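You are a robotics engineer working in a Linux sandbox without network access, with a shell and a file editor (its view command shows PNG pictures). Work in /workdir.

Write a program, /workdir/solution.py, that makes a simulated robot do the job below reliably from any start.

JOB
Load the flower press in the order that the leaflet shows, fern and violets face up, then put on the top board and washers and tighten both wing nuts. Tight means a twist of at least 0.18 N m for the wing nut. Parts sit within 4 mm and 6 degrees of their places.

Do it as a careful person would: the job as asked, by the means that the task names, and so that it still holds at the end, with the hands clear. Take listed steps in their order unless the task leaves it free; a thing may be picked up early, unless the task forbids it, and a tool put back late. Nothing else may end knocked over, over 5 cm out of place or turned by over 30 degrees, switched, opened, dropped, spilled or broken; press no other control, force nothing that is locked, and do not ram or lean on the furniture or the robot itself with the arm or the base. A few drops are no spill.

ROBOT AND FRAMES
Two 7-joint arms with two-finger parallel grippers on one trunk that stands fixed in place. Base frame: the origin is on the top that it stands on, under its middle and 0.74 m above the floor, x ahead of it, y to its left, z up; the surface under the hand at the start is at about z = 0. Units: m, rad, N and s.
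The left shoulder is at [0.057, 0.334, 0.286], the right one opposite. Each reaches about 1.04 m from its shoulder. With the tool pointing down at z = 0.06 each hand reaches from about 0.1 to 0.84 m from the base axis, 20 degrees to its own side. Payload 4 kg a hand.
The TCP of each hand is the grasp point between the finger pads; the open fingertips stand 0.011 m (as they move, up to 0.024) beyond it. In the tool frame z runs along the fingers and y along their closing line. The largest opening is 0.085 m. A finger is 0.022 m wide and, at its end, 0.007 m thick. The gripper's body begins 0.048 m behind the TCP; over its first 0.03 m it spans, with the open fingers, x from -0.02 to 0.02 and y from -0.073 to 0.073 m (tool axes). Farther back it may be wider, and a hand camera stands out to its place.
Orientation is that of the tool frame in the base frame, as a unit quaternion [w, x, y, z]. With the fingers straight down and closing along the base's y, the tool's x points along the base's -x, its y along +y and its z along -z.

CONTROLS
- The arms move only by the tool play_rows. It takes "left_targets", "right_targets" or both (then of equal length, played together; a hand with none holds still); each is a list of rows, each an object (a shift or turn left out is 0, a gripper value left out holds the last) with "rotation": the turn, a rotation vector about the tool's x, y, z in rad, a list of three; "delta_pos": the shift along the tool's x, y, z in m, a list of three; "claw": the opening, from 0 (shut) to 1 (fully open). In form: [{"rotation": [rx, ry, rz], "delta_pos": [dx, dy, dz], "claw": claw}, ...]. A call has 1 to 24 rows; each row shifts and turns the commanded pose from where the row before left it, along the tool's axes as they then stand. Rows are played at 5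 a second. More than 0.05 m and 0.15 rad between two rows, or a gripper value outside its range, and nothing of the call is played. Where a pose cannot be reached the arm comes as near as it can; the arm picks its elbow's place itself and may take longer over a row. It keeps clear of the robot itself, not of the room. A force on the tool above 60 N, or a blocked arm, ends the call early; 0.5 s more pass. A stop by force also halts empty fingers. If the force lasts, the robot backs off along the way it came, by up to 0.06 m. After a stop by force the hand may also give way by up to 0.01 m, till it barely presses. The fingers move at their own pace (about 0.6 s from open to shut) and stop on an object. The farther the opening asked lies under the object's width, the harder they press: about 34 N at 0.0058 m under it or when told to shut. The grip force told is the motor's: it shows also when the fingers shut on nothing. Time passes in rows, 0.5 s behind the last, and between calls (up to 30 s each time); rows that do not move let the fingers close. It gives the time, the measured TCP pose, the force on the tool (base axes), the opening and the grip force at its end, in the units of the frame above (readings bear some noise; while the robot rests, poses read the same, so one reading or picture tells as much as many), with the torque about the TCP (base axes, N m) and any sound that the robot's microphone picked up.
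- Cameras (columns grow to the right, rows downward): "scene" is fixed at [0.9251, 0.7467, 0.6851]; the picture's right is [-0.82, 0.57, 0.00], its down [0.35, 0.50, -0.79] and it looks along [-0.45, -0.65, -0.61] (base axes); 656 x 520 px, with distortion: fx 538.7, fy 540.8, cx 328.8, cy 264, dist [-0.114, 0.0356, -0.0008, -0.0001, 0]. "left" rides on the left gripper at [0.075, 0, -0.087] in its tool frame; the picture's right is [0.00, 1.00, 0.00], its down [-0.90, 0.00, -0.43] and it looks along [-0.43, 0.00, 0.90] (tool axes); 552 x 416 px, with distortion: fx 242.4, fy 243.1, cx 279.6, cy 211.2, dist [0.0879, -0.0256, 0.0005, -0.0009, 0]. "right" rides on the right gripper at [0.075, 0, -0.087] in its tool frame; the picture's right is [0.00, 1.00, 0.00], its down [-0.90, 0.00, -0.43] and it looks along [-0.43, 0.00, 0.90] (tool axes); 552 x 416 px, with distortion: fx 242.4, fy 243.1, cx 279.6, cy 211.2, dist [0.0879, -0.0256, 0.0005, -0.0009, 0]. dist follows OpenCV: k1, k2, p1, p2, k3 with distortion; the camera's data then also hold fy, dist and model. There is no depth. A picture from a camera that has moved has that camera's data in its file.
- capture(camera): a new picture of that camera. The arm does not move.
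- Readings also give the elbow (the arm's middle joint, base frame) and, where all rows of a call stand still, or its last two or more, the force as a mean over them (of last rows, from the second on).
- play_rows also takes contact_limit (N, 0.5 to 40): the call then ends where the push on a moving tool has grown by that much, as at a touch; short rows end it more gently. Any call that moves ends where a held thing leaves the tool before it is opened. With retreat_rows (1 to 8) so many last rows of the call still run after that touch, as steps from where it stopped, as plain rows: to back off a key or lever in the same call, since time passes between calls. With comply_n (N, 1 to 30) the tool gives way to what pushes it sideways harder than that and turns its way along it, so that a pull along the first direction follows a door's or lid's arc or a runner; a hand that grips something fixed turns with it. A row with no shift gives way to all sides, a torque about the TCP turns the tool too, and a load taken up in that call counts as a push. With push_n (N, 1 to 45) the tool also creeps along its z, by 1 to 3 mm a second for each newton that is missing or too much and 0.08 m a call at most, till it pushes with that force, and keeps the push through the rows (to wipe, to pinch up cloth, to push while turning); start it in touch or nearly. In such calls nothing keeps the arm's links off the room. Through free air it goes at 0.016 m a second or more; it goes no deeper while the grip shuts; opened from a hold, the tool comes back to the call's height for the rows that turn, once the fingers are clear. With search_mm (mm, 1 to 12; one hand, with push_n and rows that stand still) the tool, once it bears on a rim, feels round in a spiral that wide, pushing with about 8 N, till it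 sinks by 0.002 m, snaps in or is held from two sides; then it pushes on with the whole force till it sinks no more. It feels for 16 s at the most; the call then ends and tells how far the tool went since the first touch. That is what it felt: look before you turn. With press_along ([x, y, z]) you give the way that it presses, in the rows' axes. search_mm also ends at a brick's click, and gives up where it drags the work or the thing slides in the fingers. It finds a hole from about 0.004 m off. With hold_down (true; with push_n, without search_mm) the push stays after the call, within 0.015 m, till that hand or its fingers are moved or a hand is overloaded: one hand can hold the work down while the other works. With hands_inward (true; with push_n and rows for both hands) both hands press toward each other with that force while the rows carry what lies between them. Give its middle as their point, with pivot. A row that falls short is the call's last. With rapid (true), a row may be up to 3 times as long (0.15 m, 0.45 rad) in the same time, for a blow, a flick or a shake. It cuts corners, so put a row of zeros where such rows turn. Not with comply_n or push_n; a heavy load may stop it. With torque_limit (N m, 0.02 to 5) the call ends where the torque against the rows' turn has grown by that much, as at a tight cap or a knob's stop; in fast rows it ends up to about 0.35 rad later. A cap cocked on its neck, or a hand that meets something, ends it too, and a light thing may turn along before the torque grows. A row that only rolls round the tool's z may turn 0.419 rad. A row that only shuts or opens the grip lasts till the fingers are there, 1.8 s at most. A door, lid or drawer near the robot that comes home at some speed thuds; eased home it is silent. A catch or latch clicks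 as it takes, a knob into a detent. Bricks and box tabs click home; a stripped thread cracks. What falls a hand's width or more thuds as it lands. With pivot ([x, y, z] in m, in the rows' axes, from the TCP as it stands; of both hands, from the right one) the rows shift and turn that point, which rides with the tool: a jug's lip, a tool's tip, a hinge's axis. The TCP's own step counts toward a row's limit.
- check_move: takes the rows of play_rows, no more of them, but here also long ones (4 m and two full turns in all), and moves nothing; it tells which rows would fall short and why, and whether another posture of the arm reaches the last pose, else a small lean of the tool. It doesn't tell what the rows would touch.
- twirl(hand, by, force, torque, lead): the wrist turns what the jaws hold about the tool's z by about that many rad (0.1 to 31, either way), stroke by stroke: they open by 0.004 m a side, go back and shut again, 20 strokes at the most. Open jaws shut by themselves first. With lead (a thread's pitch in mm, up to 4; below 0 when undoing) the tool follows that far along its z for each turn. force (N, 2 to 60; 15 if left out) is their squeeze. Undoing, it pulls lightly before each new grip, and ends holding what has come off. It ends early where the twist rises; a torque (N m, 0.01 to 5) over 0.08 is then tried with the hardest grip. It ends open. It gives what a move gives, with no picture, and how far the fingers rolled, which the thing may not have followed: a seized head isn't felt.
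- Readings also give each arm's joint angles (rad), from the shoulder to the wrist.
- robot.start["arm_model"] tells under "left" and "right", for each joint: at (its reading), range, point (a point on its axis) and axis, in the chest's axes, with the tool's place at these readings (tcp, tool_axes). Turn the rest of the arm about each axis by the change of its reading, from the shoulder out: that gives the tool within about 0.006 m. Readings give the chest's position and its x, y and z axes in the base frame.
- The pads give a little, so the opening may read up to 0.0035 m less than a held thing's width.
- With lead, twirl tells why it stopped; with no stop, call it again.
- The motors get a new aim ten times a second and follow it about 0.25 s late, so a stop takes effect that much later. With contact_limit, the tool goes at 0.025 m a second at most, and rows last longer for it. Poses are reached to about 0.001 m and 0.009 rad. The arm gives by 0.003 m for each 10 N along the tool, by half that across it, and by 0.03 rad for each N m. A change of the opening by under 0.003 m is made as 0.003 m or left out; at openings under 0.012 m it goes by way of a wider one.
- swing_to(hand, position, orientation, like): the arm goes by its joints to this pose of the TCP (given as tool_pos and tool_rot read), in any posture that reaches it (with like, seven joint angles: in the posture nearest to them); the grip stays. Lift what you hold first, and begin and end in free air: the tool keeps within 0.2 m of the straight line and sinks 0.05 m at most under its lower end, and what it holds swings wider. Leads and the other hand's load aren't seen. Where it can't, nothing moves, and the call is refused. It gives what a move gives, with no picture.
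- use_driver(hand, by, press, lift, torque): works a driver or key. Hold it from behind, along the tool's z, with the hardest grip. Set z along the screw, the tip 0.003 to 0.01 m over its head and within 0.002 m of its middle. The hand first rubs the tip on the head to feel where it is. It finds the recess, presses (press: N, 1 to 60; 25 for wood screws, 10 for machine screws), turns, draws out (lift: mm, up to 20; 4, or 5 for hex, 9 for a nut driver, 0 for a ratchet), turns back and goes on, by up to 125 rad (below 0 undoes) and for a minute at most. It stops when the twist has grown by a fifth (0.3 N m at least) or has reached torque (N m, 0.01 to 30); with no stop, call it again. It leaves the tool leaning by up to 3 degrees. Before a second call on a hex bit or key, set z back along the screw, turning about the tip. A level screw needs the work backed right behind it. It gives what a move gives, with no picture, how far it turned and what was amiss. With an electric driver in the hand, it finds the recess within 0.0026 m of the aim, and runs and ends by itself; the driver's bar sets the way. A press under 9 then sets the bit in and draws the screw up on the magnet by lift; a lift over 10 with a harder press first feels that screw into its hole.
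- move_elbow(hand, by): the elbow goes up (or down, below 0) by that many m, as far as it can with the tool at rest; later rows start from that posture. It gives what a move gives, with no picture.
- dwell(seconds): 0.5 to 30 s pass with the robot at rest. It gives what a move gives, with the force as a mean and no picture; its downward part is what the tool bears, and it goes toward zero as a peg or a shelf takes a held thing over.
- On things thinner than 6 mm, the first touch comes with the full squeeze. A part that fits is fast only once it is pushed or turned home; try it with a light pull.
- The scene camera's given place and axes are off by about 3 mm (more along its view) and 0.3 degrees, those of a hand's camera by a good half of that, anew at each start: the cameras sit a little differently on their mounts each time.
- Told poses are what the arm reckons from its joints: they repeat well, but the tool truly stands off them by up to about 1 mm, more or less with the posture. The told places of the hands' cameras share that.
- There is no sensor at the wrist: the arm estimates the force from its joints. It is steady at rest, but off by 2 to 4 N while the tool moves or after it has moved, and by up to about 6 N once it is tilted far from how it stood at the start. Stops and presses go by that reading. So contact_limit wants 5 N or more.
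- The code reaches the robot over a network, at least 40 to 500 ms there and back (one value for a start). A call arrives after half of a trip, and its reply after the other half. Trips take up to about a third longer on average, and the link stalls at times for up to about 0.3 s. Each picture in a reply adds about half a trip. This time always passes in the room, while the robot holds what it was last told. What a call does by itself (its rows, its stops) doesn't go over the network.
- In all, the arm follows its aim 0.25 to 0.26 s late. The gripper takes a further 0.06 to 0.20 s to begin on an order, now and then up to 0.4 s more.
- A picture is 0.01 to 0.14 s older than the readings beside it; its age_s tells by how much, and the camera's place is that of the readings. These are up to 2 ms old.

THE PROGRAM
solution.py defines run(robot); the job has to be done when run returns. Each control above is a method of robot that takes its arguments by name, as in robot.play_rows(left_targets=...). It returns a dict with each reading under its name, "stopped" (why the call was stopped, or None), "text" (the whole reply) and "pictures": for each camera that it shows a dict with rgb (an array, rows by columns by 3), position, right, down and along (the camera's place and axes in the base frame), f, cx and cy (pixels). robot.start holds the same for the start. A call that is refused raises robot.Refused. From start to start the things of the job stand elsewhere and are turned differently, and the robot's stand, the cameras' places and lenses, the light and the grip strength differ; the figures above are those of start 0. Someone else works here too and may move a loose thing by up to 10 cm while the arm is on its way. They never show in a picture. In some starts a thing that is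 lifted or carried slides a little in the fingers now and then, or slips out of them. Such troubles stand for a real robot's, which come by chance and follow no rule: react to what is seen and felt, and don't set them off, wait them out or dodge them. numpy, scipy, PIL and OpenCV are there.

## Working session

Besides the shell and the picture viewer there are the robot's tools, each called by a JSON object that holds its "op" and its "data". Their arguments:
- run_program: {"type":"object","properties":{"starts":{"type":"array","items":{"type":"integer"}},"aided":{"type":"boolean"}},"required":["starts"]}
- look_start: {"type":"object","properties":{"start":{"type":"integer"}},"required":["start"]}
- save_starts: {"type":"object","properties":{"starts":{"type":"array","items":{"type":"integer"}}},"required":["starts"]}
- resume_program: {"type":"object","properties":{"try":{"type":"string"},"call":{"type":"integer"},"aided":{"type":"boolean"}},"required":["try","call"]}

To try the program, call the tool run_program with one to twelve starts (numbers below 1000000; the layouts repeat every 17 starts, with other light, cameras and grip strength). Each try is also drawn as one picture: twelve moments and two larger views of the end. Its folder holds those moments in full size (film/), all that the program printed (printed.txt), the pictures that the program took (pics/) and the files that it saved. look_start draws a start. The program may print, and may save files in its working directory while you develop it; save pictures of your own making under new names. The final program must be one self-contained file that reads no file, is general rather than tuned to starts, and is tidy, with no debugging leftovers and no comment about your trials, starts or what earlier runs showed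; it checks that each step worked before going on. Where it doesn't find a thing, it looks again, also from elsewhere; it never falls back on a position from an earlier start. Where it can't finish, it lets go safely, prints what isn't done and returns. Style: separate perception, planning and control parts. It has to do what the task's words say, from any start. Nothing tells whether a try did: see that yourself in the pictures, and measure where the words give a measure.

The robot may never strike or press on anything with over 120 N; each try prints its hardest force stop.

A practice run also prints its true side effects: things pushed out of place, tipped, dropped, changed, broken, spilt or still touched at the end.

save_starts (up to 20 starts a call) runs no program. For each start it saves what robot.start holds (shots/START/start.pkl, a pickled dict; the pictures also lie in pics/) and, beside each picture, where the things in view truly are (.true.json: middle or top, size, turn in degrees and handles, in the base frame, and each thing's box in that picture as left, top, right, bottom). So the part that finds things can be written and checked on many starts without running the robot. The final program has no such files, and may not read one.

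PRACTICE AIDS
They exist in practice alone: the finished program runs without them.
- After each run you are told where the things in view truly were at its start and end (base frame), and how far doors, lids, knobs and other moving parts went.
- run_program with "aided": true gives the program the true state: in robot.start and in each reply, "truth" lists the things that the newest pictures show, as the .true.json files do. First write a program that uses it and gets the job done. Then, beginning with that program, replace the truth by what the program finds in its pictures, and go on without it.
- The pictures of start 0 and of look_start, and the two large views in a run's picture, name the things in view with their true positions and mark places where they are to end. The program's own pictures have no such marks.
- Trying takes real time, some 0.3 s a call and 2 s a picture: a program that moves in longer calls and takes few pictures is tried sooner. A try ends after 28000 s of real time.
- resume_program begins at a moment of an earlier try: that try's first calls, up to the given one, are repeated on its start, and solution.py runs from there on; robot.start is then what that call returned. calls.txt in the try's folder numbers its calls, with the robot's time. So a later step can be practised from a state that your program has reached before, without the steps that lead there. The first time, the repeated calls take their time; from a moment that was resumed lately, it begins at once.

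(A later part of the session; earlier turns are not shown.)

View /workdir/dev/b.png

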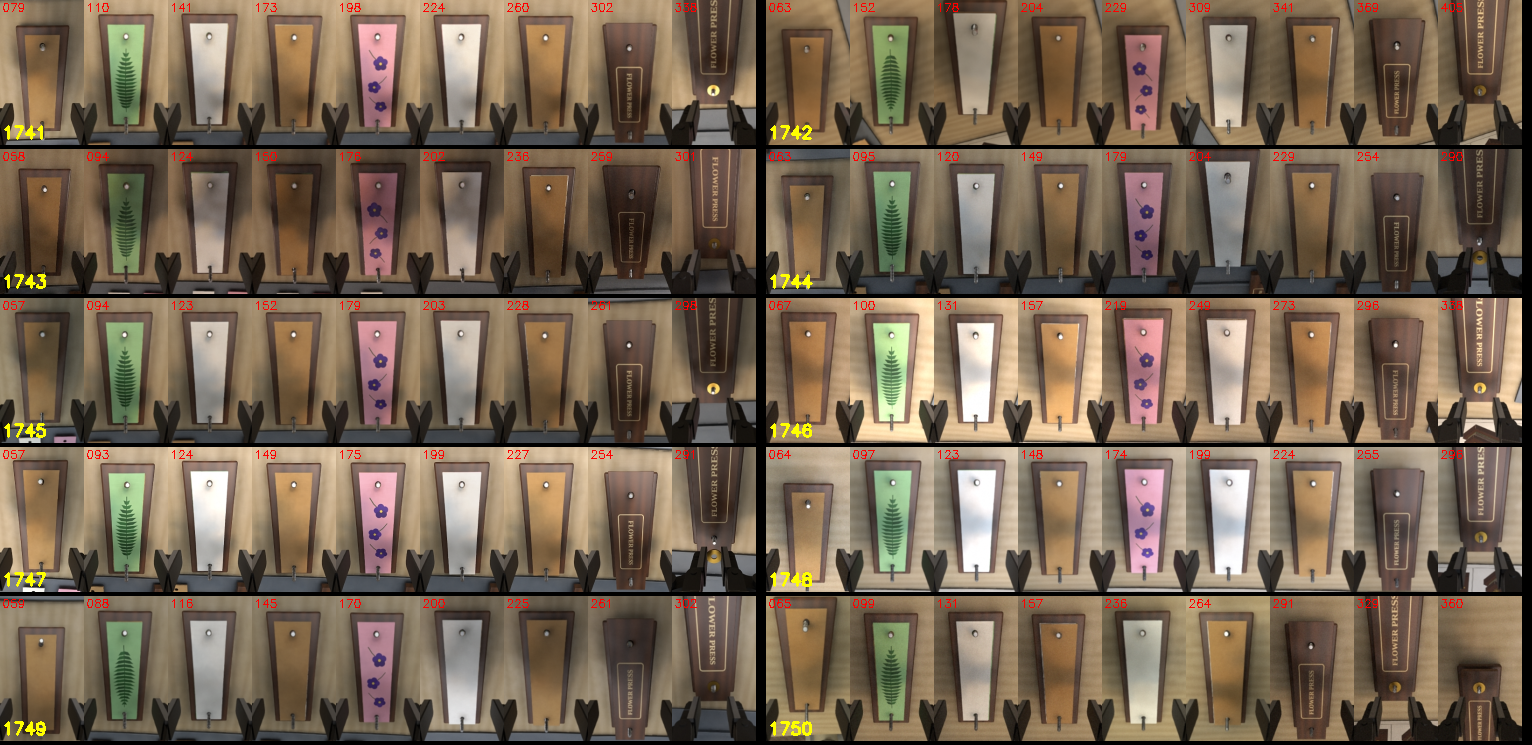

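```bash
cd /workdir && cat dev/ps.py | head -20; python3 dev/ps.py 051_start1750 160 240 6
```

```text
import sys,glob,cv2,numpy as np,json
run,a,b=sys.argv[1],int(sys.argv[2]),int(sys.argv[3]); cols=int(sys.argv[4]) if len(sys.argv)>4 else 4
fs=sorted([f for f in glob.glob(f'/workdir/runs/{run}/pics/*.png') if a<=int(f.split('/')[-1].split('_')[0])<=b],key=lambda f:int(f.split('/')[-1].split('_')[0]))[:cols*cols]
w=1656//cols; h=w*416//552; ims=[]
for f in fs:
    im=cv2.resize(cv2.imread(f),(w,h),interpolation=cv2.INTER_AREA if w<552 else cv2.INTER_CUBIC); cv2.putText(im,f.split('/')[-1][:-4],(3,14),0,0.5,(0,0,255),2); ims.append(im)
    print(f.split('/')[-1],json.load(open(f[:-3]+'json'))['position'],end='; ')
while len(ims)%cols: ims.append(0*ims[0])
cv2.imwrite('/workdir/dev/a.png',np.vstack([np.hstack(ims[i:i+cols]) for i in range(0,len(ims),cols)]))
160_left.png [0.2662, -0.2673, 0.2043]; 169_left.png [0.2722, -0.2564, 0.2014]; 173_left.png [0.4454, 0.0107, 0.2379]; 177_left.png [0.4955, -0.0451, 0.1745]; 184_left.png [0.5035, -0.054, 0.2027]; 187_left.png [0.7511, 0.1264, 0.2017]; 200_left.png [0.3863, 0.0747, 0.2031]; 205_scene.png [1.1938, 0.1723, 0.8654]; 208_right.png [0.3932, -0.098, 0.2829]; 211_right.png [0.3827, 0.0016, 0.2809]; 214_right.png [0.4264, -0.0065, 0.2214]; 224_right.png [0.446, 0.0105, 0.2375]; 229_right.png [0.4963, -0.046, 0.1734]; 236_right.png [0.4976, -0.0467, 0.2029]; 239_right.png [0.3236, -0.3258, 0.2034]; 
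```

View /workdir/dev/a.png

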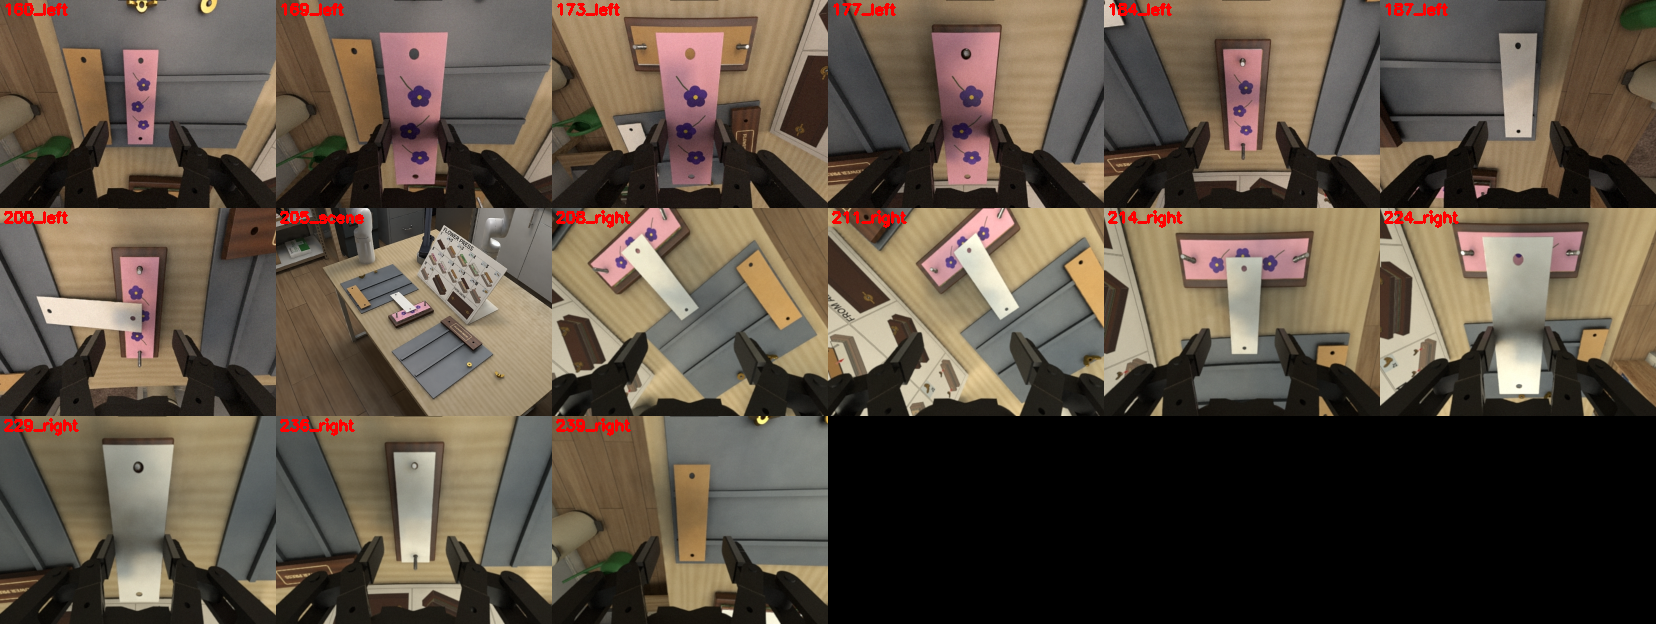

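```bash
cd /workdir && cmp solution.py runs/051_start1750/solution.py && echo "identical to the tested file"; python3 dev/lint.py; head -32 solution.py; echo ...; grep -nE "open\(|pickle|imwrite|imread|truth|np\.(save|load)|print\(|TODO|debug|trial|start [0-9]|earlier run" solution.py; cat runs/051_*/printed.txt | sort | uniq -c | sort -rn
```

```text
identical to the tested file
undefined set()
unused set()
unknown attrs set()
long lines 0
"""Load a flower press as its leaflet shows and tighten both wing nuts.

The file has four parts: perception (pictures to poses), planning (reach, clearance, routes and
grasps), control (arm motions) and the job, which strings them together and checks every step.

Lengths are in metres and angles in radians. A tool pose is the vector (x, y, z, yaw, pitch, roll):
with all angles zero the fingers point straight down and the hand's camera is on the robot's side of
them; a positive pitch lifts that camera.
"""
import copy
import heapq
import itertools
from contextlib import suppress
from dataclasses import dataclass, field
from functools import cache, cached_property

import cv2
import numpy as np
from scipy import ndimage
from scipy.optimize import least_squares, linear_sum_assignment, linprog, minimize
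from scipy.spatial.transform import Rotation

# ======================================================================================
# Dimensions and small helpers
# ======================================================================================

BASE_SIZE = (0.196, 0.076, 0.020)
STUD_OFFSET = 0.072                 # from the middle of the press to each stud
STUD_RADIUS, STUD_TOP = 0.003, 0.064
RACK_SIZE = (0.260, 0.316, 0.006)   # the plate; its rails run along the second axis
RAIL_TOP, RAIL_WIDTH = 0.014, 0.010
RAILS = (0.071, -0.019)             # from the middle of the plate
...
611:def shows_its_print(view, layer):
1062:        place, points = Body.level(*thing.position[:2], 0.0, thing.yaw), footprint(thing.kind, inset)
1071:        points = layer.to_world(footprint(layer.kind))
1236:def footprint(kind, inset=0.003):
1467:    points, goals = footprint(thing.kind), []
2428:        if blotter.kind in ("fern blotter", "violet blotter") and not shows_its_print(arm.look(), blotter):
2878:                print(f"Trouble: {trouble}.")
2916:            print("Done: the press is loaded and both wing nuts are tight.")
2918:            print(f"Giving up, as {trouble}. Not done: {', '.join(name for name, _ in stages)}.")
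     10 Done: the press is loaded and both wing nuts are tight.
      3 Trouble: the press is not where it was.
      3 Trouble: the fingers met something.
      3 Trouble: the fingers did not shut on it squarely.
      2 Trouble: the fern blotter slipped out of the left hand.
      2 Trouble: the cover blotter slipped out of the left hand.
      2 Trouble: no arm can get there.
      1 Trouble: the wing nut slipped out of the left hand.
      1 Trouble: the violet blotter slipped out of the right hand.
      1 Trouble: the violet blotter slipped out of the left hand.
      1 Trouble: the right arm finds no free way.
      1 Trouble: the press is not to be seen from close by.
      1 Trouble: the press does not stay in its place.
```

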